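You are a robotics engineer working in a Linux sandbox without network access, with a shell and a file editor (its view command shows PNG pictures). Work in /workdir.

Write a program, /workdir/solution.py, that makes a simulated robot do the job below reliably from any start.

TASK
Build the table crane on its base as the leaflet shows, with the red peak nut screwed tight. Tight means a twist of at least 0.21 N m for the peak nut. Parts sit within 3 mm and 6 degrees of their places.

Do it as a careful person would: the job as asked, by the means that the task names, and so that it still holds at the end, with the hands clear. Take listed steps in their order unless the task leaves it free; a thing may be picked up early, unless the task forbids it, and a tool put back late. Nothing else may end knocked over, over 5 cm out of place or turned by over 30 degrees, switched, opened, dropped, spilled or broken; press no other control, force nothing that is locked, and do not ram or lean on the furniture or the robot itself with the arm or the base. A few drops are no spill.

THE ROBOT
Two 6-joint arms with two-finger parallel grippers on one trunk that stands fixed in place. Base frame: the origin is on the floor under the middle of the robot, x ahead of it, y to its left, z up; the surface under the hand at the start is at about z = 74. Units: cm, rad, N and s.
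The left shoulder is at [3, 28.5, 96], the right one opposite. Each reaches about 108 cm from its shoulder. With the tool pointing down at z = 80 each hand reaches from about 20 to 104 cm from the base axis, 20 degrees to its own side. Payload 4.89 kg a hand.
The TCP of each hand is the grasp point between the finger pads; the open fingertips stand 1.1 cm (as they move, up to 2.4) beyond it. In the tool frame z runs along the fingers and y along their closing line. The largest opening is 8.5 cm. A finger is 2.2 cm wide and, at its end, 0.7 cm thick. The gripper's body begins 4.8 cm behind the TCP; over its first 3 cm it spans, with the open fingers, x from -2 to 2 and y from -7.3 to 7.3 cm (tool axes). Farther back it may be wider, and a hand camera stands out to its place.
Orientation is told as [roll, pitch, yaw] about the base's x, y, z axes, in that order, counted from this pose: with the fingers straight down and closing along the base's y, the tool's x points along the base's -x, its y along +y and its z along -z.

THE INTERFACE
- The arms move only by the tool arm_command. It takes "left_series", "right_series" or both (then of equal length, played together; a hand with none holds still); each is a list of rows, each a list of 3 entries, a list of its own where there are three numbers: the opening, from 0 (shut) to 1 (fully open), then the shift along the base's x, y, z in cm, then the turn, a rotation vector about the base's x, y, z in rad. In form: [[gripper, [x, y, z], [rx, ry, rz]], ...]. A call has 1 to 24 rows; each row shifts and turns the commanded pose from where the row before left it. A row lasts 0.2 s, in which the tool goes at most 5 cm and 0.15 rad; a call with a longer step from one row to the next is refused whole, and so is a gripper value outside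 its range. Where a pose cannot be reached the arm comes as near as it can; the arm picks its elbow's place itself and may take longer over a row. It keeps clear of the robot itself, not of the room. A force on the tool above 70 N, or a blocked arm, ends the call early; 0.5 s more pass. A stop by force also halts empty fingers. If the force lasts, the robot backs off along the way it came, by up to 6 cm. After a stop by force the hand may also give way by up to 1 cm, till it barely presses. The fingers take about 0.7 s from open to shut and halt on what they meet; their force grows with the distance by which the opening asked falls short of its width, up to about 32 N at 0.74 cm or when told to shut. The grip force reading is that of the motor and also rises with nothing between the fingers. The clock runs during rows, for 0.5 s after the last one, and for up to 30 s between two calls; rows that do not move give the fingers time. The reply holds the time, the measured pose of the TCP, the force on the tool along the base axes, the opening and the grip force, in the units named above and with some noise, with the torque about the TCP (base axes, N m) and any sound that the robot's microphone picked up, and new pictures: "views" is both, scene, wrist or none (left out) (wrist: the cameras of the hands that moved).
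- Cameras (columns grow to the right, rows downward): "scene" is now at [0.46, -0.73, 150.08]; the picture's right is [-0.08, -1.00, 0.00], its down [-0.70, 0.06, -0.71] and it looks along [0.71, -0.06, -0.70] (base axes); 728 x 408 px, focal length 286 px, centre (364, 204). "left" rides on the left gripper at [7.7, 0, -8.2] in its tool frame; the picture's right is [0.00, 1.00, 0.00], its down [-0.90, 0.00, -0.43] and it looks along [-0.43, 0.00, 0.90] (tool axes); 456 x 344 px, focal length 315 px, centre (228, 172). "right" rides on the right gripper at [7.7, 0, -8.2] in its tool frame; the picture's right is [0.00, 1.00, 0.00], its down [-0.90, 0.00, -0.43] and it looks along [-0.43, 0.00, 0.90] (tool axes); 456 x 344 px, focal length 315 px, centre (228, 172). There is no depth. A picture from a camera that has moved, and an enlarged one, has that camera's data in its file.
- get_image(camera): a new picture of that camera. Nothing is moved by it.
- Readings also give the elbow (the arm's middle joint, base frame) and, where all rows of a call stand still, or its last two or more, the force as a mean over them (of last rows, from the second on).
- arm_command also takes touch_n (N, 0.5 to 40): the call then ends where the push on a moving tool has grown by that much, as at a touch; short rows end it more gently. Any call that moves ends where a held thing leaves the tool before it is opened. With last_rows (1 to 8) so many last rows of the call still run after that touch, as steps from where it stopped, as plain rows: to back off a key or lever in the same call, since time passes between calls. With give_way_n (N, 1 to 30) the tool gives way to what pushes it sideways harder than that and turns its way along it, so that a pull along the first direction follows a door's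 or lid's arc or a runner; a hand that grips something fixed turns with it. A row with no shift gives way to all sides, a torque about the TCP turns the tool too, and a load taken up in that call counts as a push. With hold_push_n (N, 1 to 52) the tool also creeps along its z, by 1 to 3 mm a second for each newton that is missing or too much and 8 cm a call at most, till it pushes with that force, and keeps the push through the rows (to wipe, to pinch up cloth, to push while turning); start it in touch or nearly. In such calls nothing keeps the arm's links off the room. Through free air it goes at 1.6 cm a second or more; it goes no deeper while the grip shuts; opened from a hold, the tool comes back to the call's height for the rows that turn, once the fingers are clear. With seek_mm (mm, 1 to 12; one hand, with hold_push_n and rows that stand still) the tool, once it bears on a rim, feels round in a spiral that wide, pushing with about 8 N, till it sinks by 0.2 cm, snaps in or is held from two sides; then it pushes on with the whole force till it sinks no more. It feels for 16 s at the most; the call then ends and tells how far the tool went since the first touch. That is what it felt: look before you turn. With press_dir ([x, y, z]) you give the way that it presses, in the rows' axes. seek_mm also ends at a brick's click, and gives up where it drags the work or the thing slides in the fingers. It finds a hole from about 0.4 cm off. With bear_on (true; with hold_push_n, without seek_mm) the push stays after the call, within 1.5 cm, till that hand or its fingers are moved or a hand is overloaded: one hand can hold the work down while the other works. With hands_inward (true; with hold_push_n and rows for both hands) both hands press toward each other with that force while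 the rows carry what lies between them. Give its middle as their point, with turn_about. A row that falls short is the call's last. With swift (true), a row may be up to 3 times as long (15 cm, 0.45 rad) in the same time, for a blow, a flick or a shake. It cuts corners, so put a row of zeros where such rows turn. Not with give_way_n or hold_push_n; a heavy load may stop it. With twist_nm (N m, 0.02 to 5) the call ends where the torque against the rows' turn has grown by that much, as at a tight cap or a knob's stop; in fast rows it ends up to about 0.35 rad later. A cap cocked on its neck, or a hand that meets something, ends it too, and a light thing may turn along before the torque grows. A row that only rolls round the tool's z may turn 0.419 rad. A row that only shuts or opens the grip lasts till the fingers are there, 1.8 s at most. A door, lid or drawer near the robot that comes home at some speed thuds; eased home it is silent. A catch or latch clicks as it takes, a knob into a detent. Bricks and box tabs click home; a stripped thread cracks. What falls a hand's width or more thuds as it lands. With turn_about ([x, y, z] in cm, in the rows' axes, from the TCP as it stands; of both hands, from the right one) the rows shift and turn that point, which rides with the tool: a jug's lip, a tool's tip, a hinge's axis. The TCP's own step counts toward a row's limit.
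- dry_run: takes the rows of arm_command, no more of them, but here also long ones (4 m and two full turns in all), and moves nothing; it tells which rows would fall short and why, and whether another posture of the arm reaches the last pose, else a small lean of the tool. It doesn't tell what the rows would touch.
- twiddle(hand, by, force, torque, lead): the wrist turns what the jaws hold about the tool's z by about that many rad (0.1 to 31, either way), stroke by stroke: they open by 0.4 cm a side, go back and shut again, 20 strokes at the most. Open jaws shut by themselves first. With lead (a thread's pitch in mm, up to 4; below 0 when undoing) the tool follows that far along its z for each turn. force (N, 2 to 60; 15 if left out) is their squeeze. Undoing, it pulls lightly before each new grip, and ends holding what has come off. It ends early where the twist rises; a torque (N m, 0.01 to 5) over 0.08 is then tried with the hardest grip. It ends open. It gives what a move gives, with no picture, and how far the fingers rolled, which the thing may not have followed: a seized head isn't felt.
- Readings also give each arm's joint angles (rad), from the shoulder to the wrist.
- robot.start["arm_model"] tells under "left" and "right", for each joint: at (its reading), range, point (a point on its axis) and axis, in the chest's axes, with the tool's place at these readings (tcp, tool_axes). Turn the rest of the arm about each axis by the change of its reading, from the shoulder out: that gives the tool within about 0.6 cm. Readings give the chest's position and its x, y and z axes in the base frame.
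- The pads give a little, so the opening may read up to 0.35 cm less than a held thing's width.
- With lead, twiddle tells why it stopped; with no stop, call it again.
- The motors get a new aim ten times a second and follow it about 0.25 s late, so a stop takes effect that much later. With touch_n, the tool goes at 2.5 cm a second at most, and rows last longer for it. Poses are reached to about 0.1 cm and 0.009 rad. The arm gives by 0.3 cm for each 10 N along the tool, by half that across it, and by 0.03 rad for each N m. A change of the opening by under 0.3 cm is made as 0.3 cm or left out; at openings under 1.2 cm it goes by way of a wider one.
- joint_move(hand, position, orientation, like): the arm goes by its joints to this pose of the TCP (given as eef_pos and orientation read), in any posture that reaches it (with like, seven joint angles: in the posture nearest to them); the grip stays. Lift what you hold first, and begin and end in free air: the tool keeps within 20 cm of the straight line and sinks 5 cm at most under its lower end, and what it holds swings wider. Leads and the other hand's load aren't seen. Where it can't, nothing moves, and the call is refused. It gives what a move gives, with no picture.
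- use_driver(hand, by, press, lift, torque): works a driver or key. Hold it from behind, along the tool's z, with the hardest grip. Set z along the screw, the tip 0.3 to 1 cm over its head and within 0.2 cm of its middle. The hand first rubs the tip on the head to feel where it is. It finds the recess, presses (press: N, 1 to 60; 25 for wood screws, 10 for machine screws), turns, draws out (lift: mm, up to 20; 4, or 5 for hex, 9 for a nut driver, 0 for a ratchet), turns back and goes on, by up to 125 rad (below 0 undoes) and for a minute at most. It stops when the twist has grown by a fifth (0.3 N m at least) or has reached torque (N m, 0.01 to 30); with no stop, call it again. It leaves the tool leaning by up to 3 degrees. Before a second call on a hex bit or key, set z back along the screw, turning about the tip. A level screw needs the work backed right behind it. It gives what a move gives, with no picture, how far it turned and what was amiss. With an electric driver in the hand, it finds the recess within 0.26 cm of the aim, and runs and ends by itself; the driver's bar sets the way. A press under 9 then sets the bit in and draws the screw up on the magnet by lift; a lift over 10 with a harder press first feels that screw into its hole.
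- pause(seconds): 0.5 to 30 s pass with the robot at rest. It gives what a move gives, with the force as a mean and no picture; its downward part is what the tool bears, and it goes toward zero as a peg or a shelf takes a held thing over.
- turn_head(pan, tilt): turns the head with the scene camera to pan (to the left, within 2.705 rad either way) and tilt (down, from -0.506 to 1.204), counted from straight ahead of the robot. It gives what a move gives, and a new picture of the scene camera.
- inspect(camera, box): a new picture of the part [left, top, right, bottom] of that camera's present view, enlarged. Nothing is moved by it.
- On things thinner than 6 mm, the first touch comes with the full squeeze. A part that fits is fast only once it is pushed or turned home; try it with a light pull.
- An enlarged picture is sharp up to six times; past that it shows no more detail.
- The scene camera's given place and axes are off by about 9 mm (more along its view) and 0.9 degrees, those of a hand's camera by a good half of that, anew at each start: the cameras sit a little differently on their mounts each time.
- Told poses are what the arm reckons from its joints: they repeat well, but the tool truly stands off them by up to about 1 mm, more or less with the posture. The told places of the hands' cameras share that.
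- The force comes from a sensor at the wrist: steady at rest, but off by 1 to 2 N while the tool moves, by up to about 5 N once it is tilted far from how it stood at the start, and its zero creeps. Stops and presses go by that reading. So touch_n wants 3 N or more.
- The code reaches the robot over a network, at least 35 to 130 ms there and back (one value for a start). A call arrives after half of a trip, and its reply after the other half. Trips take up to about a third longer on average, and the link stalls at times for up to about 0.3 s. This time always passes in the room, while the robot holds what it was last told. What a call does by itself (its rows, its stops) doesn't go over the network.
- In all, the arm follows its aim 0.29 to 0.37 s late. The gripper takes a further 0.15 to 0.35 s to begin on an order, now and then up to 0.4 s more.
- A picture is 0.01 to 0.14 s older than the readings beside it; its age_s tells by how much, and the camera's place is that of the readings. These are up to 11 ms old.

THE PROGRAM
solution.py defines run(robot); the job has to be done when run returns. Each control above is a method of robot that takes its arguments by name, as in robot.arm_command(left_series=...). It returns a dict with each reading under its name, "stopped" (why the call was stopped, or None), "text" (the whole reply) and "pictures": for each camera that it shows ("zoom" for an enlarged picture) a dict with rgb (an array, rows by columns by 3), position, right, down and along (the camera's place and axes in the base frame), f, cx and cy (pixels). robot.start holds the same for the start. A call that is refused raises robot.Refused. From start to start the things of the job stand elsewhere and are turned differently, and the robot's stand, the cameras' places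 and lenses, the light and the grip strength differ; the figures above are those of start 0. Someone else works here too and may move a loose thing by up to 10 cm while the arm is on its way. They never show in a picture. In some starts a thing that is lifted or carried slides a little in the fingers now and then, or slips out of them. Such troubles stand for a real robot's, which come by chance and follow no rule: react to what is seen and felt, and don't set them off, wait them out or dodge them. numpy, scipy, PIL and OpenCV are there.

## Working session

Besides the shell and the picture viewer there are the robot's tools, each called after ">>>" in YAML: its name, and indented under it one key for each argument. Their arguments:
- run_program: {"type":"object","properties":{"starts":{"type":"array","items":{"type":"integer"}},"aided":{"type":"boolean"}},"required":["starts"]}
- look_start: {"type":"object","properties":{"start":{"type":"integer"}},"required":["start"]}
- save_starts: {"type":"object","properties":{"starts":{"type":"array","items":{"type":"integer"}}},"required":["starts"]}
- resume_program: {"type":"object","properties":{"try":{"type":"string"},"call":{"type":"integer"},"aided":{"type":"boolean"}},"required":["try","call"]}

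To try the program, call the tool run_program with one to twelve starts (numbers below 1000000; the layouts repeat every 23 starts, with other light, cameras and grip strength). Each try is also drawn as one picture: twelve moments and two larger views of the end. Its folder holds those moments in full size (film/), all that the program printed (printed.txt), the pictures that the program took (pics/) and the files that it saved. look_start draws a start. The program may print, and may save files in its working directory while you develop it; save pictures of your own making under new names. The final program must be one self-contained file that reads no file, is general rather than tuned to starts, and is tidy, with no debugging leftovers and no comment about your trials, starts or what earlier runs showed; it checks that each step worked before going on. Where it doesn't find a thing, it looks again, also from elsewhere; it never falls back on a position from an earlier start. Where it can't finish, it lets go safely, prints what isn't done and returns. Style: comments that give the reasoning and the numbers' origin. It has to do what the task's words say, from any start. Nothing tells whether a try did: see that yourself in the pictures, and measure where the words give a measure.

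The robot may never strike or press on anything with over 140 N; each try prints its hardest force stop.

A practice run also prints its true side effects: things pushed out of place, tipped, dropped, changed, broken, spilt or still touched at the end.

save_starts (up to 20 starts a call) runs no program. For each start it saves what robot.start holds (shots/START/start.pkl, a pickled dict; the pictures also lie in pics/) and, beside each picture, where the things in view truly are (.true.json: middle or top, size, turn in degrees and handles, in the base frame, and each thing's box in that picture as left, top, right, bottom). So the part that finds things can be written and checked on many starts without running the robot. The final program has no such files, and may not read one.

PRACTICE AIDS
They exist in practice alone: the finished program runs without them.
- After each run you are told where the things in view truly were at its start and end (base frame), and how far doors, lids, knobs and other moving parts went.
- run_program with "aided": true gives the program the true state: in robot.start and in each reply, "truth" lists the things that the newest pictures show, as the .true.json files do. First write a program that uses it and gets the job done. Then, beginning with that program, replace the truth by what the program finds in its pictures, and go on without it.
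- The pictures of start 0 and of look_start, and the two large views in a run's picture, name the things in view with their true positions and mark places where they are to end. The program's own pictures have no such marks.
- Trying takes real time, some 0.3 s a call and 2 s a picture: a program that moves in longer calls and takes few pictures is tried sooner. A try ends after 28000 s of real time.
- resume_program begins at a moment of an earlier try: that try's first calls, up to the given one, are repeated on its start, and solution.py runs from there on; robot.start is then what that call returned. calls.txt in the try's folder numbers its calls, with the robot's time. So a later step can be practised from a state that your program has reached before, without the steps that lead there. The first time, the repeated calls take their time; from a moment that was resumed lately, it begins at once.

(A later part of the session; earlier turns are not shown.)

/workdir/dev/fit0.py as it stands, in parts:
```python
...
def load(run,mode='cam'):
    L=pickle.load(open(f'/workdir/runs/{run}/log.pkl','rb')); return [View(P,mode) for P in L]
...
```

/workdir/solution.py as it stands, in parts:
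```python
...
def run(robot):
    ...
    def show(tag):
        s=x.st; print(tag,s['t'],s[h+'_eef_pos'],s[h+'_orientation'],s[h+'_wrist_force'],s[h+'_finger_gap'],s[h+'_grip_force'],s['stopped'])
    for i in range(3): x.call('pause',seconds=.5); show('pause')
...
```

View /workdir/pics/o.png

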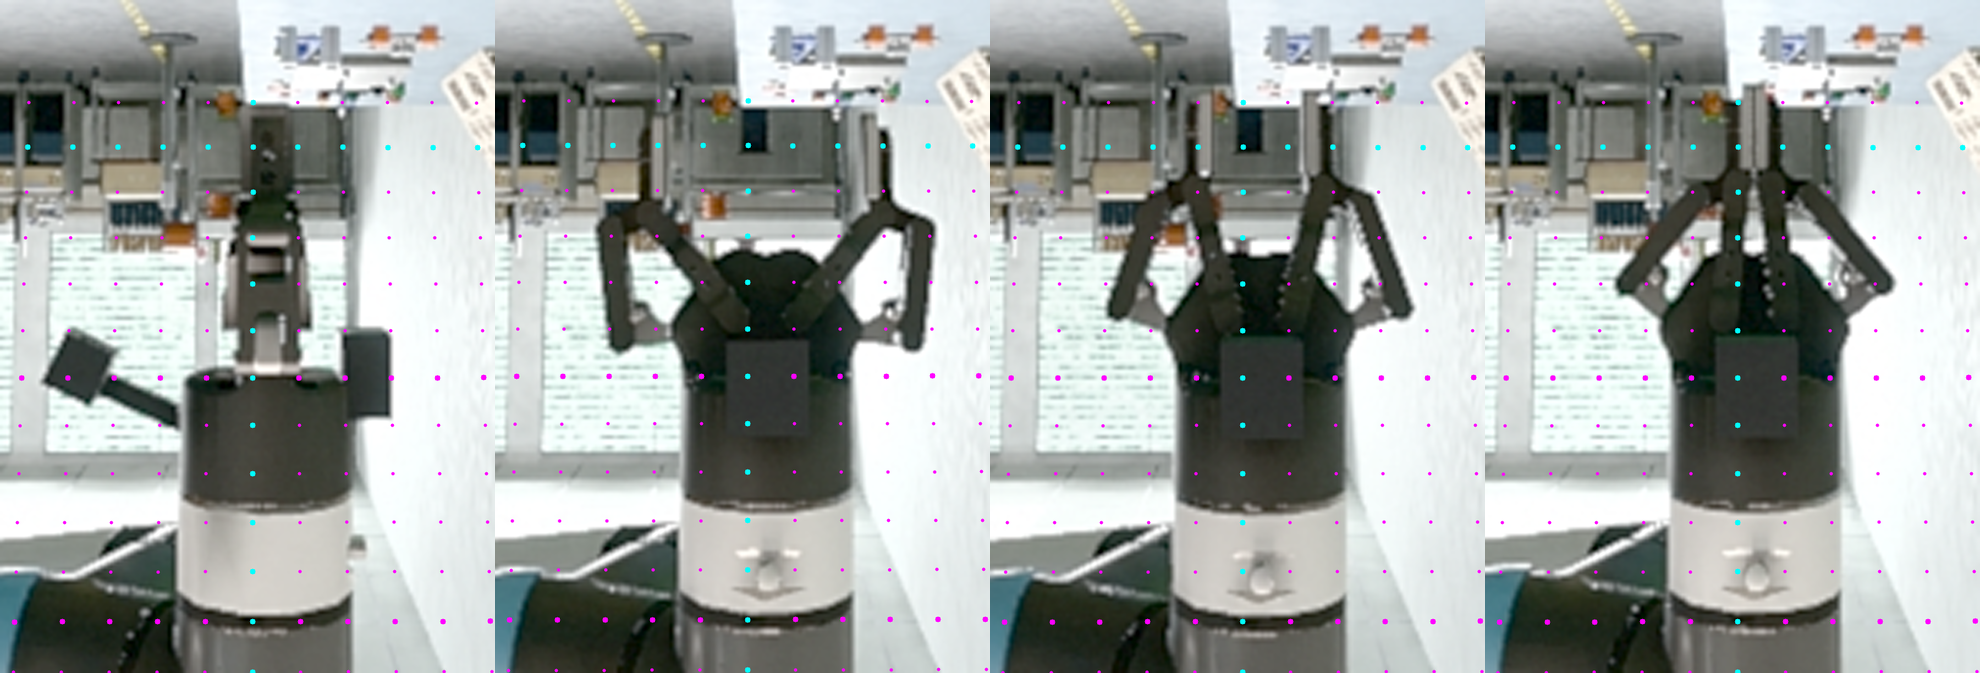

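```bash
mkdir -p /workdir/src && cd /workdir/src && cat > a_head.py <<'E'
"""Builds the table crane.

The hand cameras find the parts by fitting measured models of them to the
pictures.  A planner picks hand, grip and way for each part, and sets a part
down for a new grip where one grip can't serve both ends.  Each part is looked
at before it is taken, in the hand above its place, and again once it is there.

Units are cm, rad and N.  A pose is a 4 x 4 matrix in the robot's base frame.
"""
import itertools
import math

import cv2
import numpy as np
from scipy.optimize import least_squares
from scipy.spatial import ConvexHull
from scipy.spatial.transform import Rotation

UP = np.array([0., 0., 1.])
DEG = math.pi / 180


class Trouble(Exception):
    """A step went wrong; the text says how."""


# ------------------------------------------------------------ rigid motions

def unit(v):
    v = np.asarray(v, float)
    return v / np.maximum(np.linalg.norm(v, axis=-1, keepdims=True), 1e-12)


def length(v):
    return float(np.linalg.norm(v))


def turn(vector):
    """Rotation matrix of a rotation vector (or of a stack of them)."""
    return Rotation.from_rotvec(vector).as_matrix()


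def turn_vector(R):
    return Rotation.from_matrix(R).as_rotvec()


def pose(p=(0, 0, 0), R=np.eye(3)):
    p, R = np.asarray(p, float), np.asarray(R, float)
    T = np.zeros(np.broadcast_shapes(p.shape[:-1], R.shape[:-2]) + (4, 4))
    T[..., :3, :3], T[..., :3, 3], T[..., 3, 3] = R, p, 1
    return T


def spin(angle):
    """Pose (or stack of poses) turned about z."""
    return pose(R=turn(np.multiply.outer(angle, UP)))


def inverse(T):
    R = np.swapaxes(T[..., :3, :3], -1, -2)
    return pose(-(R @ T[..., :3, 3:])[..., 0], R)


def apply(T, points):
    return np.asarray(points) @ np.swapaxes(T[..., :3, :3], -1, -2) + T[..., None, :3, 3]


def shifted(T, d):
    return pose(T[..., :3, 3] + d, T[..., :3, :3])


def turned_about(T, point, R):
    return pose(point) @ pose(R=R) @ pose(-np.asarray(point)) @ T


def apart(A, B):
    """Distance and angle between two poses."""
    return length(A[:3, 3] - B[:3, 3]), length(turn_vector(A[:3, :3].T @ B[:3, :3]))


def lean(T):
    """Angle between a pose's z axis and the vertical."""
    return np.arccos(np.clip(T[..., 2, 2], -1, 1))


def swing(a, b):
    """The least rotation that takes the unit vector a to b."""
    axis = np.cross(a, b)
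    if length(axis) < 1e-9:
        axis = np.cross(a, [.6, .8, 0])
    return turn(unit(axis) * math.acos(np.clip(np.dot(a, b), -1, 1)))


E
cat > b_kit.py <<'E'
# ------------------------------------------------------------------ the kit

def outline(a, b, r, z):
    """Corners of a rectangle with half sides a, b and corner radius r, at height z."""
    if r >= max(a, b):
        t = np.arange(24) * math.pi / 12
        xy = r * np.c_[np.cos(t), np.sin(t)]
    else:
        xy = []
        for k, (sx, sy) in enumerate([(1, 1), (-1, 1), (-1, -1), (1, -1)]):
            t = (k + np.linspace(0, 1, 4 if r else 1)) * math.pi / 2
            xy.append(np.c_[sx * (a - r) + r * np.cos(t), sy * (b - r) + r * np.sin(t)])
        xy = np.vstack(xy)
    return np.c_[xy, np.full(len(xy), float(z))]


def block(z0, z1, a, b, r=0.):
    return [(z0, a, b, r), (z1, a, b, r)]


def lathe(*rings):
    return [(z, r, r, r) for z, r in rings]


def spread(half, step):
    """Evenly spread values from -half to half, at most step apart."""
    return np.linspace(-half, half, int(math.ceil(2 * half / step - 1e-6)) + 1)


def grid(*axes):
    return np.array(list(itertools.product(*axes)), float)


class Shape:
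    """A kind of part: edges and colours for the cameras, solids and grips for the planner."""

    def __init__(self, name, turns, colour, step=.15):
        self.name, self.colour, self.step = name, colour, step
        # The turns about z that leave the part looking and fitting the same.
        self.alike = spin(np.arange(turns) * 2 * math.pi / turns)
        self.round = turns > 4
        self.edges, self.skin, self.hulls, self.prisms = [], [], [], []
        self.balls, self.corners, self.faces = [], [], []

    def line(self, a, b, n1, n2, sharp):
        """Sample points of an edge between two faces with the normals n1 and n2."""
        size = length(b - a)
        n = max(1, round(size / self.step))
        for t in (np.arange(n) + .5) / n:
            self.edges.append(np.r_[a + t * (b - a), (b - a) / size, n1, n2, sharp, size / n])

    def body(self, profile, at=(0, 0), colour=None, drawn=True, opaque=True):
        """A convex piece; profile lists (z, half x, half y, corner radius) from below."""
        rings = [outline(a, b, r, z) + [*at, 0] for z, a, b, r in profile]
        sides = [unit(np.cross(np.roll(lo, -1, 0) - lo, hi - lo)) for lo, hi in zip(rings, rings[1:])]
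        m = len(rings[0])
        if drawn:
            normals = [np.tile(-UP, (m, 1))] + sides + [np.tile(UP, (m, 1))]
            for k, i in itertools.product(range(len(rings)), range(m)):
                self.line(rings[k][i], rings[k][(i + 1) % m], normals[k][i], normals[k + 1][i], True)
                if k:
                    self.line(rings[k - 1][i], rings[k][i], sides[k - 1][i - 1], sides[k - 1][i], m == 4)
        z0, z1 = profile[0][0], profile[-1][0]
        _, a, b, r = max(profile, key=lambda ring: ring[1])
        half, middle = np.array([a, b, (z1 - z0) / 2]), np.array([*at, (z0 + z1) / 2])
        self.prisms.append(np.r_[middle, half, r])
        self.corners += rings
        # Balls that fill the piece stand for it while it is carried.
        size = min(half.min(), .7)
        for p in grid(*[spread(h - size, 1.) for h in half]):
            if prism_distance(p, half, r) < -.6 * size:
                self.balls.append(np.r_[middle + p, size + .1])
        if opaque:
            planes = np.unique(ConvexHull(np.vstack(rings)).equations.round(5), axis=0)
            self.hulls.append((planes, middle, length(half)))
            self.paint(planes, middle, half, colour or self.colour)
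        return self

    def paint(self, planes, middle, half, colour):
        """Points on a piece's surface, each with its normal and its colour."""
        inner = [spread(max(h - .2, 0), 3.5 * self.step) for h in half]
        for axis, sign in itertools.product(range(3), (-1, 1)):
            out = sign * np.eye(3)[axis]
            points = middle + grid(*[[0] if k == axis else inner[k] for k in range(3)])
            depth, rate = -(points @ planes[:, :3].T + planes[:, 3]), planes[:, :3] @ out
            way = np.where(rate > 1e-6, depth / np.maximum(rate, 1e-6), np.inf)
            for p, inside, w in zip(points, depth.min(1) > 0, way):
                if inside:
                    self.skin.append(np.r_[p + w.min() * out, planes[w.argmin(), :3], COLOURS.index(colour)])

    def rim(self, z, a, b, r, at=(0, 0), normal=UP):
        """The edge of a hole or a mark in a level face."""
        ring = outline(a, b, r, z) + [*at, 0]
        for p, q in zip(ring, np.roll(ring, -1, 0)):
            self.line(p, q, normal, normal, True)
        return self

    def face(self, axis, middle, half, cost=0.):
        """A block (middle, half sizes) that the pads may take across the given axis."""
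        self.faces.append((axis, np.array(middle, float), np.array(half, float), cost))
        return self

    def finish(self, weight_at):
        self.edges, self.skin = np.array(self.edges), np.array(self.skin)
        self.prisms, self.balls = np.array(self.prisms), np.array(self.balls)
        corners = np.vstack(self.corners)
        self.corners = corners[ConvexHull(corners).vertices]
        self.middle = np.array(weight_at, float)
        self.radius = np.linalg.norm(self.corners - self.middle, axis=1).max()
        self.grips = list_grips(self)
        return self


def prism_distance(p, half, r):
    """Signed distance of points from an upright block with corner radius r, centred on 0."""
    q = np.abs(p) - half
    qx, qy, qz = q[..., 0] + r, q[..., 1] + r, q[..., 2]
    side = np.hypot(np.maximum(qx, 0), np.maximum(qy, 0)) + np.minimum(np.maximum(qx, qy), 0) - r
    return np.hypot(np.maximum(side, 0), np.maximum(qz, 0)) + np.minimum(np.maximum(side, qz), 0)


COLOURS = ['orange', 'red', 'yellow', 'blue', 'stone', 'white', 'dark', 'any']


def make_kit():
    """The kit's parts, as measured in close-ups.  Each origin lies where the part bears on the one below."""
    def spigot(z):
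        return block(z, z + 1, 1.5, 1.5, .2) + [(z + 1.2, 1.3, 1.3, .1)]

    base = Shape('base', 1, 'dark', .25).body(block(0, 1, 8, 6.5, .6))
    base.body(block(1, 1.6, 2.2, 2.2, .2), colour='orange').body(spigot(1.6), colour='orange')
    for at in grid((-5.8, 5.8), (-2.8, 2.8)):
        base.body(lathe((1, .3), (3.65, .3), (3.8, .2)), at, 'any')
    base.rim(1.01, 3.2, .15, 0, (0, -6.2))
    base.face(0, (0, 0, 2.2), (1.5, 1.3, .4)).face(1, (0, 0, 2.2), (1.3, 1.5, .4)).finish((0, 0, .6))

    slab = Shape('slab', 2, 'stone').body(block(0, 1.6, 1.8, 4.5, .25))
    for y, (z, normal) in itertools.product((-2.8, 2.8), ((0, -UP), (1.6, UP))):
        slab.rim(z, .34, .34, .34, (0, y), normal)
    slab.face(0, (0, 0, .8), (1.8, 4.2, .8)).face(2, (0, 0, .8), (1.8, 4.2, .8), .5).finish((0, 0, .8))

    mast = Shape('mast', 4, 'orange').body(block(0, 5.4, 2.2, 2.2, .2)).body(spigot(5.4))
    mast.face(0, (0, 0, 3.9), (2.2, 2, 1.5)).finish((0, 0, 3))

    deck = Shape('deck', 1, 'dark').body(block(0, 1.3, 2.2, 2.2, .2)).body(lathe((1.3, 2.68), (1.7, 2.68)))
    deck.body(block(1.8, 2.3, 2.2, 3.8, .1), (0, -1.6))
    deck.body(lathe((2.3, .4), (5.35, .4), (5.5, .3)), colour='any')
    deck.body(lathe((2.3, .3), (3.7, .3), (3.8, .2)), (-1.4, 0), 'any')
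    deck.body(block(2.3, 3.15, .7, .7, .15) + [(3.3, .55, .55, .1)], (0, -3.9))
    deck.face(0, (0, 0, 1.5), (2.68, .6, .2)).finish((0, -.5, 1.6))

    jib = Shape('jib', 1, 'orange', .2).body(block(0, 2.2, 2.2, 1.5))
    jib.body(block(0, .4, 4.8, 1.8), (-7, 0)).body(block(.4, 1.2, 4, 1.8), (-7.8, 0))
    jib.body(block(0, 2.2, .2, 1.3), (15.9, 0)).body(block(0, 1, 1.5, 1.4), (17.5, 0))
    for y, z in ((-1.1, .15), (1.1, .15), (0, 2.05)):
        jib.body(block(z - .15, z + .15, 6.75, .15), (8.95, y))
    jib.body(block(0, 1.5, 6.75, .9), (8.95, 0), drawn=False, opaque=False)
    jib.rim(1.2, 1.55, 1.35, 0, (-5.7, 0)).rim(1.2, .65, 1.45, 0, (-8.95, 0)).rim(1.2, .65, 1.45, 0, (-10.75, 0))
    jib.rim(2.2, .45, .45, .45).rim(2.2, .34, .34, .34, (-1.4, 0)).rim(1, .8, .8, .8, (17.5, 0))
    jib.face(1, (0, 0, 1.1), (2.2, 1.5, 1.1)).finish((.5, 0, .8))

    nut = Shape('nut', 24, 'red', .1).body(lathe((0, .87), (.5, .87))).body(lathe((.5, 1.39), (1.6, 1.39)))
    nut.body(block(1.6, 3.6, .7, .7, .2), drawn=False, opaque=False)
    nut.body(lathe((3.6, 1), (3.8, 1), (4.4, .2))).rim(0, .45, .45, .45, normal=-UP)
    nut.face(1, (0, 0, 1.05), (.45, 1.39, .55)).finish((0, 0, 1.7))

    hook = Shape('hook', 24, 'yellow', .1).body(lathe((0, 1.2), (1.5, 1.2), (1.6, 1.1)))
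    hook.body(lathe((-.9, .55), (-.7, .75), (0, .75))).body(lathe((-2.6, .11), (-.9, .11)), colour='any')
    hook.body(lathe((-3.8, .35), (-3.6, .55), (-2.8, .55), (-2.6, .35)))
    hook.body(lathe((-5, .5), (-3.8, .5)), drawn=False, opaque=False)
    hook.face(1, (0, 0, .9), (.4, 1.2, .6)).finish((0, 0, .1))

    winch = Shape('winch', 2, 'blue', .1).body([(0, 1.4, 1.2, .1)] + block(.1, 1.2, 1.5, 1.3, .2))
    for y in (-1.15, 1.15):
        winch.body(block(1.2, 2.9, 1.1, .15) + [(3, 1.02, .07, 0)], (0, y))
    winch.body(block(1.3, 2.8, .7, 1), colour='any', drawn=False)
    winch.face(1, (0, 0, 2.1), (1.1, 1.3, .9)).finish((0, 0, 1.3))

    cab = Shape('cab', 2, 'white', .1).body(block(0, 2.9, 1.5, 1.4, .25) + [(3, 1.42, 1.32, .17)])
    cab.face(0, (0, 0, 1.9), (1.5, 1.15, 1)).face(1, (0, 0, 1.9), (1.25, 1.4, 1)).finish((0, 0, 1.5))

    weight = Shape('counterweight', 2, 'stone', .1)
    weight.body([(0, .5, 1.3, .05)] + block(.1, 2.93, .6, 1.4, .1) + [(3, .53, 1.33, .05)])
    weight.face(1, (0, 0, 2), (.5, 1.4, .9)).face(0, (0, 0, 2), (.6, 1.3, .9), .2).finish((0, 0, 1.5))

    # The hook's stand is screwed to the table.
    stand = Shape('stand', 4, 'dark').body(block(0, 5.3, 2, 2, .4)).rim(5.3, .85, .85, .85).finish((0, 0, 2.65))
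    return {s.name: s for s in (base, jib, deck, stand, mast, slab, cab, winch, nut, hook, weight)}


E
cat > c_body.py <<'E'
# --------------------------------------------------------- the robot's body

FULL_GAP = 8.53    # the gap that the fingers read when told to open fully
SLACK = .5         # room between each pad and the part as the fingers go round it
# Fingers straight down, closing along the base's y: the zero of the told orientations.
FINGERS_DOWN = np.diag([-1., 1., -1.])


def fingertip(gap):
    """How far the tips stand beyond the TCP.  Each finger swings on a link of 5.7 cm."""
    return math.sqrt(5.7 ** 2 - (gap / 2 - .6) ** 2) - 3.28


def chain(a, b, radius, xs=(0,)):
    """Balls along a link from a to b, given as (y, z) in the tool frame."""
    steps = np.linspace(0, 1, int(math.dist(a, b) / (1.3 * radius)) + 2)
    return [(x, *(np.array(a) * (1 - t) + np.array(b) * t), radius) for t in steps for x in xs]


def pad_balls(gap):
    """Balls (x, y, z, radius) that fill both pads: 2.2 wide, 3.75 long, 0.7 thick at the end and 1 behind it."""
    y, tip = gap / 2, fingertip(gap)
    one = np.array(chain((y + .37, tip - .33), (y + .37, tip - .6), .37, (-.77, -.26, .26, .77))
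                   + chain((y + .52, tip - 1.1), (y + .55, tip - 3.5), .52, (-.62, 0, .62)))
    return np.vstack([one, one * [1, -1, 1, 1]])


def gripper_balls(gap):
    """Balls that fill the rest of the gripper, measured in side views of it."""
    y, tip = gap / 2, fingertip(gap)
    knuckle, corner = (y + .65, tip - 4.3), (y + 2.4, tip - 4.8)
    elbow = (5.4 + .11 * gap, -6.1 - .28 * gap)
    one = np.array(chain(knuckle, (1.3, -7.6), .65, (-1.3, 0, 1.3)) + chain(knuckle, corner, .7, (-.7, .7))
                   + chain(corner, elbow, .8, (-1, 0, 1)) + chain(elbow, (3, -8.3), .9))
    palm = [(x, y, -5.9, 1.15) for x in (-.9, .9) for y in (-1.5, 0, 1.5)] + [(0, -2, -8, 2.2), (0, 2, -8, 2.2)]
    barrel = [(2.3 * math.cos(t), 2.3 * math.sin(t), -11, 1.6) for t in np.arange(8) * math.pi / 4]
    barrel += [(0, 0, z, 4.2) for z in (-14, -17, -20)]
    cameras = [(8.3, 0, -9.5, 2.1), (5.5, 0, -11.3, 1.2)] + [(-4.3, y, z, 1.4) for y in (-.8, .8) for z in (-9, -11)]
    return np.vstack([one, one * [1, -1, 1, 1], palm, barrel, cameras])


class Grip:
    """A way to hold a part: the tool's pose in the part's frame."""

    def __init__(self, tool, width, contact, cost):
        self.tool, self.width, self.contact, self.cost = tool, width, contact, cost
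        self.pitch = math.acos(np.clip(-tool[2, 2], -1, 1))
        self.open = width + 2 * SLACK


def list_grips(shape):
    """Grips on each pair of faces, from all sides and at several depths."""
    grips = []
    for axis, middle, half, cost in shape.faces:
        width, tip = 2 * half[axis], fingertip(2 * half[axis])
        spots = middle + grid(*[[0] if k == axis else spread(half[k] - .05, .15) for k in range(3)])
        cell = 4 * np.prod(half) / half[axis] / len(spots)
        # Enough of the face has to lie under the pads: 1.5 cm^2, or most of a smaller face.
        least = min(1.5, .8 * cell * len(spots))
        balls = np.vstack([pad_balls(width + 2 * SLACK), gripper_balls(width)])
        start = -UP if axis < 2 else np.array([1., 0, 0])
        for sign, angle in itertools.product((1, -1), np.arange(-170, 181, 10) * DEG):
            if sign < 0 and len(shape.alike) > 1 and axis < 2:
                continue
            y = sign * np.eye(3)[axis]
            z = turn(angle * y) @ start
            R = np.c_[np.cross(y, z), y, z]
            for depth in (1.3, .9, .55, .25, 0, -.3):
                tool = pose(middle + (depth - tip) * z, R)
                local = apply(inverse(tool), spots)
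                under = (np.abs(local[:, 0]) < 1.1) & (local[:, 2] < tip) & (local[:, 2] > tip - 3.75)
                area = cell * under.sum()
                points = apply(tool, balls[:, :3])
                room = min((prism_distance(points - p[:3], p[3:6], p[6]) - balls[:, 3]).min() for p in shape.prisms)
                if area >= least and room > .25:
                    shallow = 1 - min(area / min(3.5, cell * len(spots)), 1)
                    grips.append(Grip(tool, width, spots[under].mean(0), cost + shallow + .03 * abs(depth - .9)))
    return grips


class Arm:
    """The arm's links, from the robot's own model.  The elbow stays up and the wrist points outward."""

    def __init__(self, start, side):
        model, chest = start['arm_model'][side], np.array(start['chest position'])
        root, shoulder, _, elbow, wrist1, wrist2, wrist3 = np.array(model['point']) + chest
        across = np.array(model['axis'][1])
        self.root = root
        self.offsets = [(p - root) @ across for p in (shoulder, elbow, wrist2)]
        self.upper = length(np.cross(elbow - shoulder, across))
        self.fore = length(np.cross(wrist1 - elbow, across))
        z = np.array(model['tool_axes'][2])
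        self.wrist = length(np.cross(wrist3 - wrist2, z))
        self.hand = (np.array(model['tcp']) + chest - wrist2) @ z
        self.roll_limit = model['range'][6][1] - .08

    def frame(self, p, z):
        """For tools at p pointing along z: the wrist's centre, the arm plane's normal, the wrist link's direction."""
        centre = p - self.hand * z
        d = centre - self.root
        far = np.maximum(np.hypot(d[:, 0], d[:, 1]), 20)
        heading = np.arctan2(d[:, 1], d[:, 0]) - np.arcsin(self.offsets[2] / far)
        across = np.c_[-np.sin(heading), np.cos(heading), 0 * heading]
        return centre, across, unit(np.cross(z, across))

    def rolls(self, T):
        """The last joint's angle: zero with the camera on the robot's side."""
        link = self.frame(T[:, :3, 3], T[:, :3, 2])[2]
        return np.arctan2((link * T[:, :3, 1]).sum(1), -(link * T[:, :3, 0]).sum(1))

    def tools(self, p, z, roll):
        link = self.frame(p, z)[2]
        side = np.cross(link, z)
        c, s = np.cos(roll)[:, None], np.sin(roll)[:, None]
        return pose(p, np.stack([s * side - c * link, c * side + s * link, z], 2))

    def spare(self, T):
        """How much farther the arm could stretch; negative also where the wrist can't take the pose."""
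        centre, across, link = self.frame(T[:, :3, 3], T[:, :3, 2])
        span = np.linalg.norm(centre - self.wrist * link - self.offsets[2] * across - self.root, axis=1)
        # Within 30 degrees of the plane's normal the wrist swings wildly for small turns of the tool.
        wrist_ok = (np.abs((T[:, :3, 2] * across).sum(1)) < .87) & (np.abs(self.rolls(T)) < self.roll_limit)
        return np.where(wrist_ok & (span > 25), self.upper + self.fore - span, -1.)

    def balls(self, T):
        """Centres (poses x balls x 3) and radii of balls that cover the arm from the elbow to the wrist."""
        centre, across, link = self.frame(T[:, :3, 3], T[:, :3, 2])
        second = centre - self.wrist * link
        first = second + (self.offsets[1] - self.offsets[2]) * across
        shoulder = self.root + self.offsets[1] * across
        span = np.linalg.norm(first - shoulder, axis=1, keepdims=True)
        out = (first - shoulder) / span
        along = np.minimum((span ** 2 + self.upper ** 2 - self.fore ** 2) / (2 * span), self.upper)
        elbow = shoulder + along * out + np.sqrt(self.upper ** 2 - along ** 2) * np.cross(out, across)
        inward = unit(second - first)
        centres = [centre, centre - 2.5 * T[:, :3, 2], centre - 5 * link, second, second - 2.5 * link,
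                   first - 2.5 * inward, first + 4 * inward, first + 8 * inward]
        centres += [first + t * (elbow - first) for t in np.linspace(0, 1, 10)]
        return np.stack(centres, 1), np.r_[np.full(8, 4.8), np.linspace(4.8, 5.5, 9), 7.5]


E
cd /workdir && cat > build.sh <<'E'
#!/bin/bash
# joins the sections into one program
cat /workdir/src/[a-z]_*.py > /workdir/dev/crane.py
E
chmod +x build.sh && ./build.sh && python3 - <<'E'
import sys,time; sys.path.insert(0,'dev')
import pickle,numpy as np
from crane import *
t=time.time(); K=make_kit(); print(time.time()-t)
for n,s in K.items(): print(n,len(s.edges),len(s.skin),len(s.balls),len(s.grips),[ (round(g.tool[2,3],2),round(g.cost,2)) for g in s.grips if g.pitch<.01][:12])
st=pickle.load(open('shots/0/start.pkl','rb'))
for h in('left','right'):
    a=Arm(st,h); print(a.__dict__)
    T=pose(st[h+'_eef_pos'],Rotation.from_euler('xyz',st[h+'_orientation']).as_matrix()@FINGERS_DOWN)[None]
    print(a.rolls(T),st[h+'_joint angles'],a.spare(T),a.balls(T)[0][0,-1],st[h+'_elbow'], np.abs(a.tools(T[:,:3,3],T[:,:3,2],a.rolls(T))-T).max())
A={h:Arm(st,h) for h in('left','right')}
for P in pickle.load(open('runs/005_start1/log.pkl','rb'))[::5]:
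    T=pose(P['tcp'],Rotation.from_euler('xyz',P['ori']).as_matrix()@FINGERS_DOWN)[None]; a=A[P['hand']]
    print(P['hand'],a.rolls(T).round(3),P['q'][6],a.spare(T).round(2),round(81.7-np.sqrt(42.5**2+39.2**2+2*42.5*39.2*np.cos(P['q'][3])),2))
E
```

```text
0.7799782752990723
base 2426 1092 258 0 []
jib 2006 998 237 228 [(np.float64(2.15), 0.01), (np.float64(2.55), 0.0), (np.float64(2.9), np.float64(0.06)), (np.float64(3.2), np.float64(0.25)), (np.float64(3.45), np.float64(0.42)), (np.float64(3.75), np.float64(0.61)), (np.float64(2.15), 0.01), (np.float64(2.55), 0.0), (np.float64(2.9), np.float64(0.06)), (np.float64(3.2), np.float64(0.25)), (np.float64(3.45), np.float64(0.42)), (np.float64(3.75), np.float64(0.61))]
deck 2208 1016 104 220 [(np.float64(2.23), np.float64(0.01)), (np.float64(2.63), np.float64(0.0)), (np.float64(2.98), np.float64(0.01)), (np.float64(3.28), np.float64(0.02)), (np.float64(2.23), np.float64(0.01)), (np.float64(2.63), np.float64(0.0)), (np.float64(2.98), np.float64(0.01)), (np.float64(3.28), np.float64(0.02))]
stand 776 480 80 0 []
mast 1196 702 89 135 [(np.float64(4.79), 0.01), (np.float64(5.19), 0.0), (np.float64(5.54), 0.01), (np.float64(5.84), 0.02), (np.float64(6.09), np.float64(0.12)), (np.float64(6.39), np.float64(0.31))]
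slab 608 496 72 266 [(np.float64(1.79), 0.01), (np.float64(2.19), 0.0), (np.float64(2.54), np.float64(0.18)), (np.float64(2.84), np.float64(0.38)), (np.float64(3.09), np.float64(0.57))]
cab 804 450 27 416 [(np.float64(2.95), 0.01), (np.float64(3.35), 0.0), (np.float64(3.7), 0.01), (np.float64(4.0), np.float64(0.17)), (np.float64(4.25), np.float64(0.37)), (np.float64(4.55), np.float64(0.57)), (np.float64(2.96), 0.01), (np.float64(3.36), 0.0), (np.float64(3.71), np.float64(0.02)), (np.float64(4.01), np.float64(0.21)), (np.float64(4.26), np.float64(0.4)), (np.float64(4.56), np.float64(0.59))]
winch 952 616 31 172 [(np.float64(3.18), 0.01), (np.float64(3.58), 0.0), (np.float64(3.93), np.float64(0.14)), (np.float64(4.23), np.float64(0.32)), (np.float64(4.48), np.float64(0.5))]
nut 1152 362 17 108 [(np.float64(2.11), np.float64(0.01)), (np.float64(2.51), np.float64(0.0)), (np.float64(2.86), np.float64(0.01))]
hook 1848 404 19 111 [(np.float64(1.99), np.float64(0.01)), (np.float64(2.39), np.float64(0.0)), (np.float64(2.74), np.float64(0.12))]
counterweight 820 280 9 302 [(np.float64(3.06), np.float64(0.01)), (np.float64(3.46), np.float64(0.0)), (np.float64(3.12), 0.21), (np.float64(3.52), 0.2), (np.float64(3.87), np.float64(0.41)), (np.float64(4.17), np.float64(0.58)), (np.float64(4.42), np.float64(0.67))]
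{'root': array([ 6.01, 42.01, 96.01]), 'offsets': [np.float64(-13.799203999999998), np.float64(-0.7014420000000012), np.float64(-13.402587999999998)], 'upper': 42.49599718329157, 'fore': 39.19549762319749, 'wrist': 10.007176125942072, 'hand': np.float64(24.199908000000004), 'roll_limit': 2.97433}
[-0.22101634] [0.222, 0.337, 0.0, 1.555, 1.892, 1.571, 0.222] [23.41198243] [ 19.56624293  38.21634219 136.11284573] [19.59, 38.2, 136.1] 4.119968255444917e-17
{'root': array([  6.01, -41.99,  96.01]), 'offsets': [np.float64(13.804285000000005), np.float64(0.6950049999999972), np.float64(13.397439000000002)], 'upper': 42.49414388508121, 'fore': 39.19821381232185, 'wrist': 9.99754519050312, 'hand': np.float64(24.205853999999995), 'roll_limit': 2.97433}
[0.02565445] [0.026, 0.094, 0.0, 1.78, 1.874, 1.571, 0.026] [30.25938017] [  9.92740109 -41.19424539 138.32141737] [9.91, -41.19, 138.29] 0.0
right [2.797] 2.798 [21.46] 21.46
right [-1.534] -1.532 [33.09] 33.08
right [1.922] 1.922 [12.94] 12.92
right [-0.658] -0.658 [8.55] 8.53
right [0.061] 0.061 [7.85] 7.89
right [1.555] 1.557 [9.12] 9.14
right [-1.603] -1.604 [9.36] 9.35
right [-0.105] -0.105 [53.86] 53.83
right [2.295] 2.295 [10.17] 10.2
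right [-2.031] -2.03 [9.35] 9.35
right [2.025] 2.026 [0.09] 0.08
right [-0.765] -0.764 [-0.] 0.02
left [-0.117] 0.117 [15.62] 15.58
left [1.317] -1.318 [1.77] 1.77
left [-1.834] 1.834 [1.12] 1.08
left [-0.163] 0.164 [51.42] 51.41
```

```bash
cd /workdir/src && python3 - <<'E'
import re
s=open('c_body.py').read()
s=s.replace("1.5 cm^2, or most of a smaller face.\n        least = min(1.5,","1.3 cm^2, or most of a smaller face.\n        least = min(1.3,")
open('c_body.py','w').write(s)
s=open('b_kit.py').read()
s=s.replace("t = np.arange(24) * math.pi / 12","t = (np.arange(24) + .5) * math.pi / 12")
s=s.replace("""        self.grips = list_grips(self)
        return self
""","""        self.grips = list_grips(self)
        self.rests = self.list_rests()
        return self

    def list_rests(self):
        \"\"\"The poses in which the part can lie on a table at height 0, the most upright first.\"\"\"
        planes = np.unique(ConvexHull(self.corners).equations.round(3), axis=0)
        rests = []
        for plane in sorted(planes, key=lambda e: (round(e[2], 2), -e[0])):
            down = unit(plane[:3])
            height = (self.corners @ down).max()
            foot = self.middle + (height - self.middle @ down) * down
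            # It stays put only if the foot of its weight lies 0.1 cm inside that side.
            other = planes[planes[:, :3] @ down < .9999]
            sine = np.linalg.norm(np.cross(other[:, :3], down), axis=1)
            inside = (-(other[:, :3] @ foot + other[:, 3]) > .1 * sine).all()
            if inside and not any((-T[2, :3] @ self.alike[:, :3, :3] @ down).max() > .99 for T in rests):
                rests.append(pose(height * UP, swing(down, -UP)))
        return rests
""")
open('b_kit.py','w').write(s)
E
cat > d_world.py <<'E'
# ------------------------------------------------- the table and what is on it

class Thing:
    """One part, where it is believed to be."""

    def __init__(self, shape, T):
        self.shape, self.pose = shape, T
        self.built = False

    @property
    def middle(self):
        return apply(self.pose, self.shape.middle[None])[0]


class World:
    def __init__(self, table):
        self.table = table
        self.things = []
        # The foot of the leaflet, which leans away from the robot.
        self.back = math.inf

    def all(self, name):
        return [t for t in self.things if t.shape.name == name]

    def room(self, points, radii, things, floor=True):
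        """For each set of balls (sets x balls x 3), its least distance from the things and the table, up to 3 cm."""
        height = points[..., 2] - self.table
        # The leaflet leans back by about 20 degrees; 14 is on the safe side.
        room = np.minimum(self.back + .25 * height - points[..., 0] - radii, 3)
        if floor:
            room = np.minimum(room, height - radii)
        for thing in things:
            near = np.linalg.norm(points - thing.middle, axis=-1) < thing.shape.radius + radii + 3
            if near.any():
                prisms = thing.shape.prisms
                local = apply(inverse(thing.pose), points[near])[:, None] - prisms[:, :3]
                distance = prism_distance(local, prisms[:, 3:6], prisms[:, 6]).min(1)
                room[near] = np.minimum(room[near], distance - np.broadcast_to(radii, near.shape)[near])
        return room.min(-1)

    def hand_room(self, arm, tools, gap, things, load=None):
        """The least room round the arm and its load (balls in the tool frame) for each tool pose."""
        # The farther from the pads, the less exact the model; the balls grow by that doubt.
        balls = [pad_balls(gap), gripper_balls(gap) + [0, 0, 0, .25]]
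        balls = np.vstack(balls if load is None else balls + [load])
        centres, radii = arm.balls(tools)
        points = np.concatenate([apply(tools, balls[:, :3]), centres], 1)
        return self.room(points, np.r_[balls[:, 3], radii + .7], things)


def carried(shape, tool_in_part):
    """The balls of a held part, in the tool frame."""
    return np.c_[apply(inverse(tool_in_part), shape.balls[:, :3]), shape.balls[:, 3]]


E
cat > e_hand.py <<'E'
# ------------------------------------------------------------------- a hand

ROW_CM, ROW_RAD = 4.6, .138    # a little under what a row may do


class Dropped(Trouble):
    """The part has left the fingers."""


def line(A, B):
    """Poses from A to B, finely spaced, along a straight line and about one axis."""
    distance, angle = apart(A, B)
    t = np.linspace(0, 1, int(max(distance / .5, angle / .015)) + 2)[:, None]
    R = turn(t * turn_vector(B[:3, :3] @ A[:3, :3].T)) @ A[:3, :3]
    return pose(A[:3, 3] * (1 - t) + B[:3, 3] * t, R)


def row_poses(leg, slow=1.):
    """Picks the rows' ends from finely spaced poses.  The first and last row are short: the arm lags and would cut corners."""
    turns = np.linalg.norm(turn_vector(leg[1:, :3, :3] @ np.swapaxes(leg[:-1, :3, :3], 1, 2)), axis=1)
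    shifts = np.linalg.norm(np.diff(leg[:, :3, 3], axis=0), axis=1)
    clock = np.r_[0, np.cumsum(np.maximum(shifts / ROW_CM, turns / ROW_RAD) * slow + 1e-9)]
    if clock[-1] < .35:
        return leg[-1:]
    shares = np.r_[.35, np.ones(max(0, math.ceil(clock[-1] - .7))), .35]
    poses = []
    for at in np.interp(np.cumsum(shares) / shares.sum() * clock[-1], clock, np.arange(len(leg))):
        i = min(int(at), len(leg) - 2)
        A, B, t = leg[i], leg[i + 1], at - i
        poses.append(pose(A[:3, 3] * (1 - t) + B[:3, 3] * t, turn(t * turn_vector(B[:3, :3] @ A[:3, :3].T)) @ A[:3, :3]))
    return np.array(poses)


class Hand:
    def __init__(self, robot, side):
        self.robot, self.side = robot, side
        self.arm = Arm(robot.start, side)
        self.opening = 1.
        self.holds = None    # the part in the fingers
        self.grip = None     # the tool's pose in that part's frame
        self.read(robot.start)

    def read(self, reply):
        R = Rotation.from_euler('xyz', reply[self.side + '_orientation']).as_matrix()
        self.tool = pose(reply[self.side + '_eef_pos'], R @ FINGERS_DOWN)
        self.gap = reply[self.side + '_finger_gap']
        self.force = np.array(reply[self.side + '_wrist_force'])
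        if self.holds:
            self.holds.pose = self.tool @ inverse(self.grip)
        return reply

    def rows(self, rows, **options):
        """Runs rows of (shift, turn); tells why they were stopped, if they were."""
        series = [[self.opening, [float(x) for x in shift], [float(x) for x in angle]] for shift, angle in rows]
        reply = self.read(self.robot.arm_command(**{self.side + '_series': series}, **options))
        if self.holds and self.opening == 0 and (self.gap < .5 or 'left the tool' in (reply['stopped'] or '')):
            raise Dropped('the %s left the fingers' % self.holds.shape.name)
        return reply['stopped']

    def follow(self, legs, slow=1., **options):
        """Moves along the legs.  A row of rest at the end lets the arm settle on its aim."""
        poses = np.concatenate([row_poses(leg, slow) for leg in legs] + [legs[-1][-1:]])
        before = np.concatenate([legs[0][:1], poses[:-1]])
        rows = list(zip(poses[:, :3, 3] - before[:, :3, 3],
                        turn_vector(poses[:, :3, :3] @ np.swapaxes(before[:, :3, :3], 1, 2))))
        for part in np.array_split(np.arange(len(rows)), math.ceil(len(rows) / 24)):
            stopped = self.rows([rows[i] for i in part], **options)
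            if stopped:
                return stopped
        return None

    def straight(self, T, slow=1., **options):
        return self.follow([line(self.tool, T)], slow, **options)

    def set_gap(self, gap):
        """Sets the fingers and waits for them.  A gap of 0 grips with full force."""
        self.opening = min(gap / FULL_GAP, 1.)
        self.rows([(np.zeros(3), np.zeros(3))])


E
cat > f_plan.py <<'E'
# ------------------------------------------------------------------ planning

MOST_TILT = 62 * DEG    # beyond this the wrist comes down to the table
LEAST_SPARE = .5        # stretch kept in hand, as the elbow is slow near straight
WAY_ROOM = 1.3          # room kept on the way between places
LIFT = 2.5              # height above a grip or a place at which a way begins or ends


def tilts(tools):
    return np.arccos(np.clip(-tools[..., 2, 2], -1, 1))


def arm_line(arm, A, B):
    """Poses from A to B with the last joint turning evenly, so that it never meets its end stop."""
    roll = arm.rolls(np.array([A, B]))
    angle = abs(roll[1] - roll[0]) + 1.2 * length(A[:3, 2] - B[:3, 2])
    t = np.linspace(0, 1, int(max(apart(A, B)[0] / 1.2, angle / .07)) + 2)
    mixed = np.multiply.outer(1 - t, A) + np.multiply.outer(t, B)
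    return arm.tools(mixed[:, :3, 3], unit(mixed[:, :3, 2]), roll[0] * (1 - t) + roll[1] * t)


def find_way(world, arm, A, B, gap, things, load=None):
    """Legs of a short, free way from A to B, or None."""
    ends = np.array([A, B])
    end_room = world.hand_room(arm, ends, gap, things, load)
    end_spare = min(arm.spare(ends).min(), LEAST_SPARE) - .05
    rolls = arm.rolls(ends)
    known = {}

    def free(P, Q):
        key = P.tobytes() + Q.tobytes()
        if key not in known:
            leg = arm_line(arm, P, Q)
            known[key] = None
            if arm.spare(leg).min() > end_spare:
                # Near its ends a way can't have more room than they have.
                away = np.linalg.norm(leg[:, None, :3, 3] - ends[:, :3, 3], axis=2)
                needed = np.minimum(WAY_ROOM, (end_room - .1 + .1 * away).min(1))
                if all((world.hand_room(arm, leg[k], gap, things, load) >= needed[k]).all()
                       for k in (slice(2, None, 5), slice(None))):
                    known[key] = leg
        return known[key]

    def corner(k, d):
        """End k shifted by d, and drawn in toward the shoulder as far as the reach demands."""
        p = ends[k, :3, 3] + d - np.arange(0, 25, 1.5)[:, None] * unit((ends[k, :3, 3] - arm.root) * [1, 1, 0])
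        tools = arm.tools(p, np.tile(ends[k, :3, 2], (len(p), 1)), np.full(len(p), rolls[k]))
        return tools[np.argmax(arm.spare(tools) > LEAST_SPARE + .3)]

    def ways():
        yield [A, B]
        low = min(A[2, 3], B[2, 3])
        levels = world.table + np.array([7, 10, 13, 17, 22, 28, 34, 40, 47])
        for z in levels[levels > low + 1]:
            above = [corner(k, (z - T[2, 3]) * UP) if z > T[2, 3] + .5 else T for k, T in enumerate(ends)]
            yield from ([A, above[0], B], [A, above[1], B], [A, *above, B])
        # Out from under the jib, or round the tower: corners drawn by lot.
        lots = np.random.default_rng(0)
        exits = [[corner(k, d) for d in lots.uniform([-16, -16, 0], [8, 16, 14], (40, 3))] for k in (0, 1)]
        exits = [[T] + [Q for Q in drawn if free(*[(T, Q), (Q, T)][k]) is not None][:6]
                 for k, (T, drawn) in enumerate(zip(ends, exits))]
        for P, Q, z in itertools.product(*exits, levels[[3, 6, 8]]):
            above = [corner(k, T[:3, 3] - ends[k, :3, 3] + max(z - T[2, 3], 0) * UP) for k, T in enumerate((P, Q))]
            yield [A, P, *above, Q, B]

    for stops in ways():
        pairs = [(P, Q) for P, Q in zip(stops, stops[1:]) if sum(apart(P, Q)) > 1e-3] or [(A, B)]
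        if all(free(P, Q) is not None for P, Q in pairs):
            return [free(P, Q) for P, Q in pairs]
    return None


def stance_costs(world, arm, shape, T, grips, things, rise, rolls=(0,), open_sky=False):
    """For each grip on a part at T: the cost of the best tool pose (inf if there is none), and that pose.

    The hand has to be free to rise that far from it.  A roll tips the hand about its x axis for more reach;
    the part then rights itself between the closing pads.  open_sky asks for a free way straight up.
    """
    tips = [pose([0, 0, fingertip(g.width) - .5]) for g in grips]
    rolled = np.array([[g.tool @ tip @ pose([0, 0, -g.width / 2 * abs(a)], turn([a, 0, 0])) @ inverse(tip)
                        for a in rolls] for g, tip in zip(grips, tips)])
    tools = (T @ shape.alike[None, :, None] @ rolled[:, None]).reshape(-1, 4, 4)
    count = len(shape.alike) * len(rolls)
    roll = np.abs(np.resize(rolls, len(tools)))
    # Pads that close on a slope would shove the part.
    ok = (tilts(tools) < MOST_TILT) & (np.abs(tools[:, 2, 1]) < math.sin(lean(T) % (math.pi / 2) * (not shape.round) + .1) + roll)
    cost = np.full(len(tools), np.inf)
    for gap in {g.open for g in grips}:
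        i = np.flatnonzero(ok & np.repeat([g.open == gap for g in grips], count))
        spare = np.minimum(arm.spare(tools[i]), arm.spare(shifted(tools[i], rise * UP)))
        i, spare = i[spare > LEAST_SPARE], spare[spare > LEAST_SPARE]
        room = np.full(len(i), np.inf)
        for up in (0, rise / 2, rise, *((8, 13, 18, 23) if open_sky else ())):
            if len(i):
                room = np.minimum(room, world.hand_room(arm, shifted(tools[i], up * UP), gap, things))
                i, spare, room = i[room > .15], spare[room > .15], room[room > .15]
        cost[i] = (.8 * tilts(tools[i]) ** 2 + 8 * roll[i] + .6 * np.maximum(0, 1 - room / .6)
                   + .4 * np.maximum(0, 1 - spare / 2.5) + .03 * arm.rolls(tools[i]) ** 2)
    cost, tools = cost.reshape(len(grips), count), tools.reshape(len(grips), count, 4, 4)
    best = cost.argmin(1)
    return cost.min(1), tools[np.arange(len(grips)), best]


E
cd /workdir && ./build.sh && python3 - <<'E'
import sys,time; sys.path.insert(0,'dev')
import pickle,numpy as np
from crane import *
np.set_printoptions(precision=2,suppress=True)
t=time.time(); K=make_kit(); print(time.time()-t)
for n,s in K.items(): print(n,len(s.grips),[(-T[2,:3],round(T[2,3],2)) for T in s.rests])
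E
```

```text
0.8217282295227051
base 12 [(array([-0., -0., -1.]), np.float64(0.0)), (array([ 1., -0., -0.]), np.float64(8.0)), (array([-0., -1., -0.]), np.float64(6.5)), (array([ 0.,  1., -0.]), np.float64(6.5)), (array([-1., -0., -0.]), np.float64(8.0)), (array([0., 0., 1.]), np.float64(3.8))]
jib 228 [(array([-0., -0., -1.]), np.float64(0.0)), (array([ 1., -0., -0.]), np.float64(19.0)), (array([-1., -0., -0.]), np.float64(11.8)), (array([0., 0., 1.]), np.float64(2.2))]
deck 220 [(array([-0., -0., -1.]), np.float64(0.0)), (array([ 0.94, -0.  , -0.33]), np.float64(2.08)), (array([ 0.  ,  0.94, -0.33]), np.float64(2.08)), (array([-0.94,  0.  , -0.33]), np.float64(2.08)), (array([ 0.26,  0.97, -0.01]), np.float64(2.64)), (array([-0.26,  0.97, -0.01]), np.float64(2.64)), (array([ 1.  , -0.09, -0.  ]), np.float64(2.68)), (array([-1.  , -0.09, -0.  ]), np.float64(2.68)), (array([-0.9 , -0.03,  0.44]), np.float64(3.14)), (array([ 0.85, -0.01,  0.53]), np.float64(3.16)), (array([-0.  ,  0.85,  0.53]), np.float64(3.16)), (array([ 0.  , -0.47,  0.88]), np.float64(5.0))]
stand 0 [(array([-0., -0., -1.]), np.float64(0.0)), (array([ 1., -0., -0.]), np.float64(2.0)), (array([ 0.71, -0.71, -0.  ]), np.float64(2.65)), (array([0., 0., 1.]), np.float64(5.3))]
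mast 135 [(array([-0., -0., -1.]), np.float64(0.0)), (array([ 1., -0., -0.]), np.float64(2.2)), (array([0., 0., 1.]), np.float64(6.6))]
slab 270 [(array([-0., -0., -1.]), np.float64(0.0)), (array([ 1., -0., -0.]), np.float64(1.8)), (array([ 0., -1., -0.]), np.float64(4.5)), (array([0., 0., 1.]), np.float64(1.6))]
cab 432 [(array([-0., -0., -1.]), np.float64(0.0)), (array([ 1., -0., -0.]), np.float64(1.5)), (array([-0., -1., -0.]), np.float64(1.4)), (array([0., 0., 1.]), np.float64(3.0))]
winch 182 [(array([-0., -0., -1.]), np.float64(0.0)), (array([-0., -1., -0.]), np.float64(1.3)), (array([ 0.97, -0.  ,  0.23]), np.float64(1.74)), (array([0., 0., 1.]), np.float64(3.0))]
nut 108 [(array([-0., -0., -1.]), np.float64(0.0)), (array([ 0.7 , -0.  , -0.72]), np.float64(0.6)), (array([ 0.98, -0.  ,  0.17]), np.float64(1.63)), (array([0., 0., 1.]), np.float64(4.4))]
hook 111 [(array([-0., -0., -1.]), np.float64(5.0)), (array([ 0.71, -0.71, -0.  ]), np.float64(1.19)), (array([0., 0., 1.]), np.float64(1.6))]
counterweight 332 [(array([-0., -0., -1.]), np.float64(0.0)), (array([ 1., -0., -0.]), np.float64(0.6)), (array([ 0., -1., -0.]), np.float64(1.4)), (array([0., 0., 1.]), np.float64(3.0))]
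```

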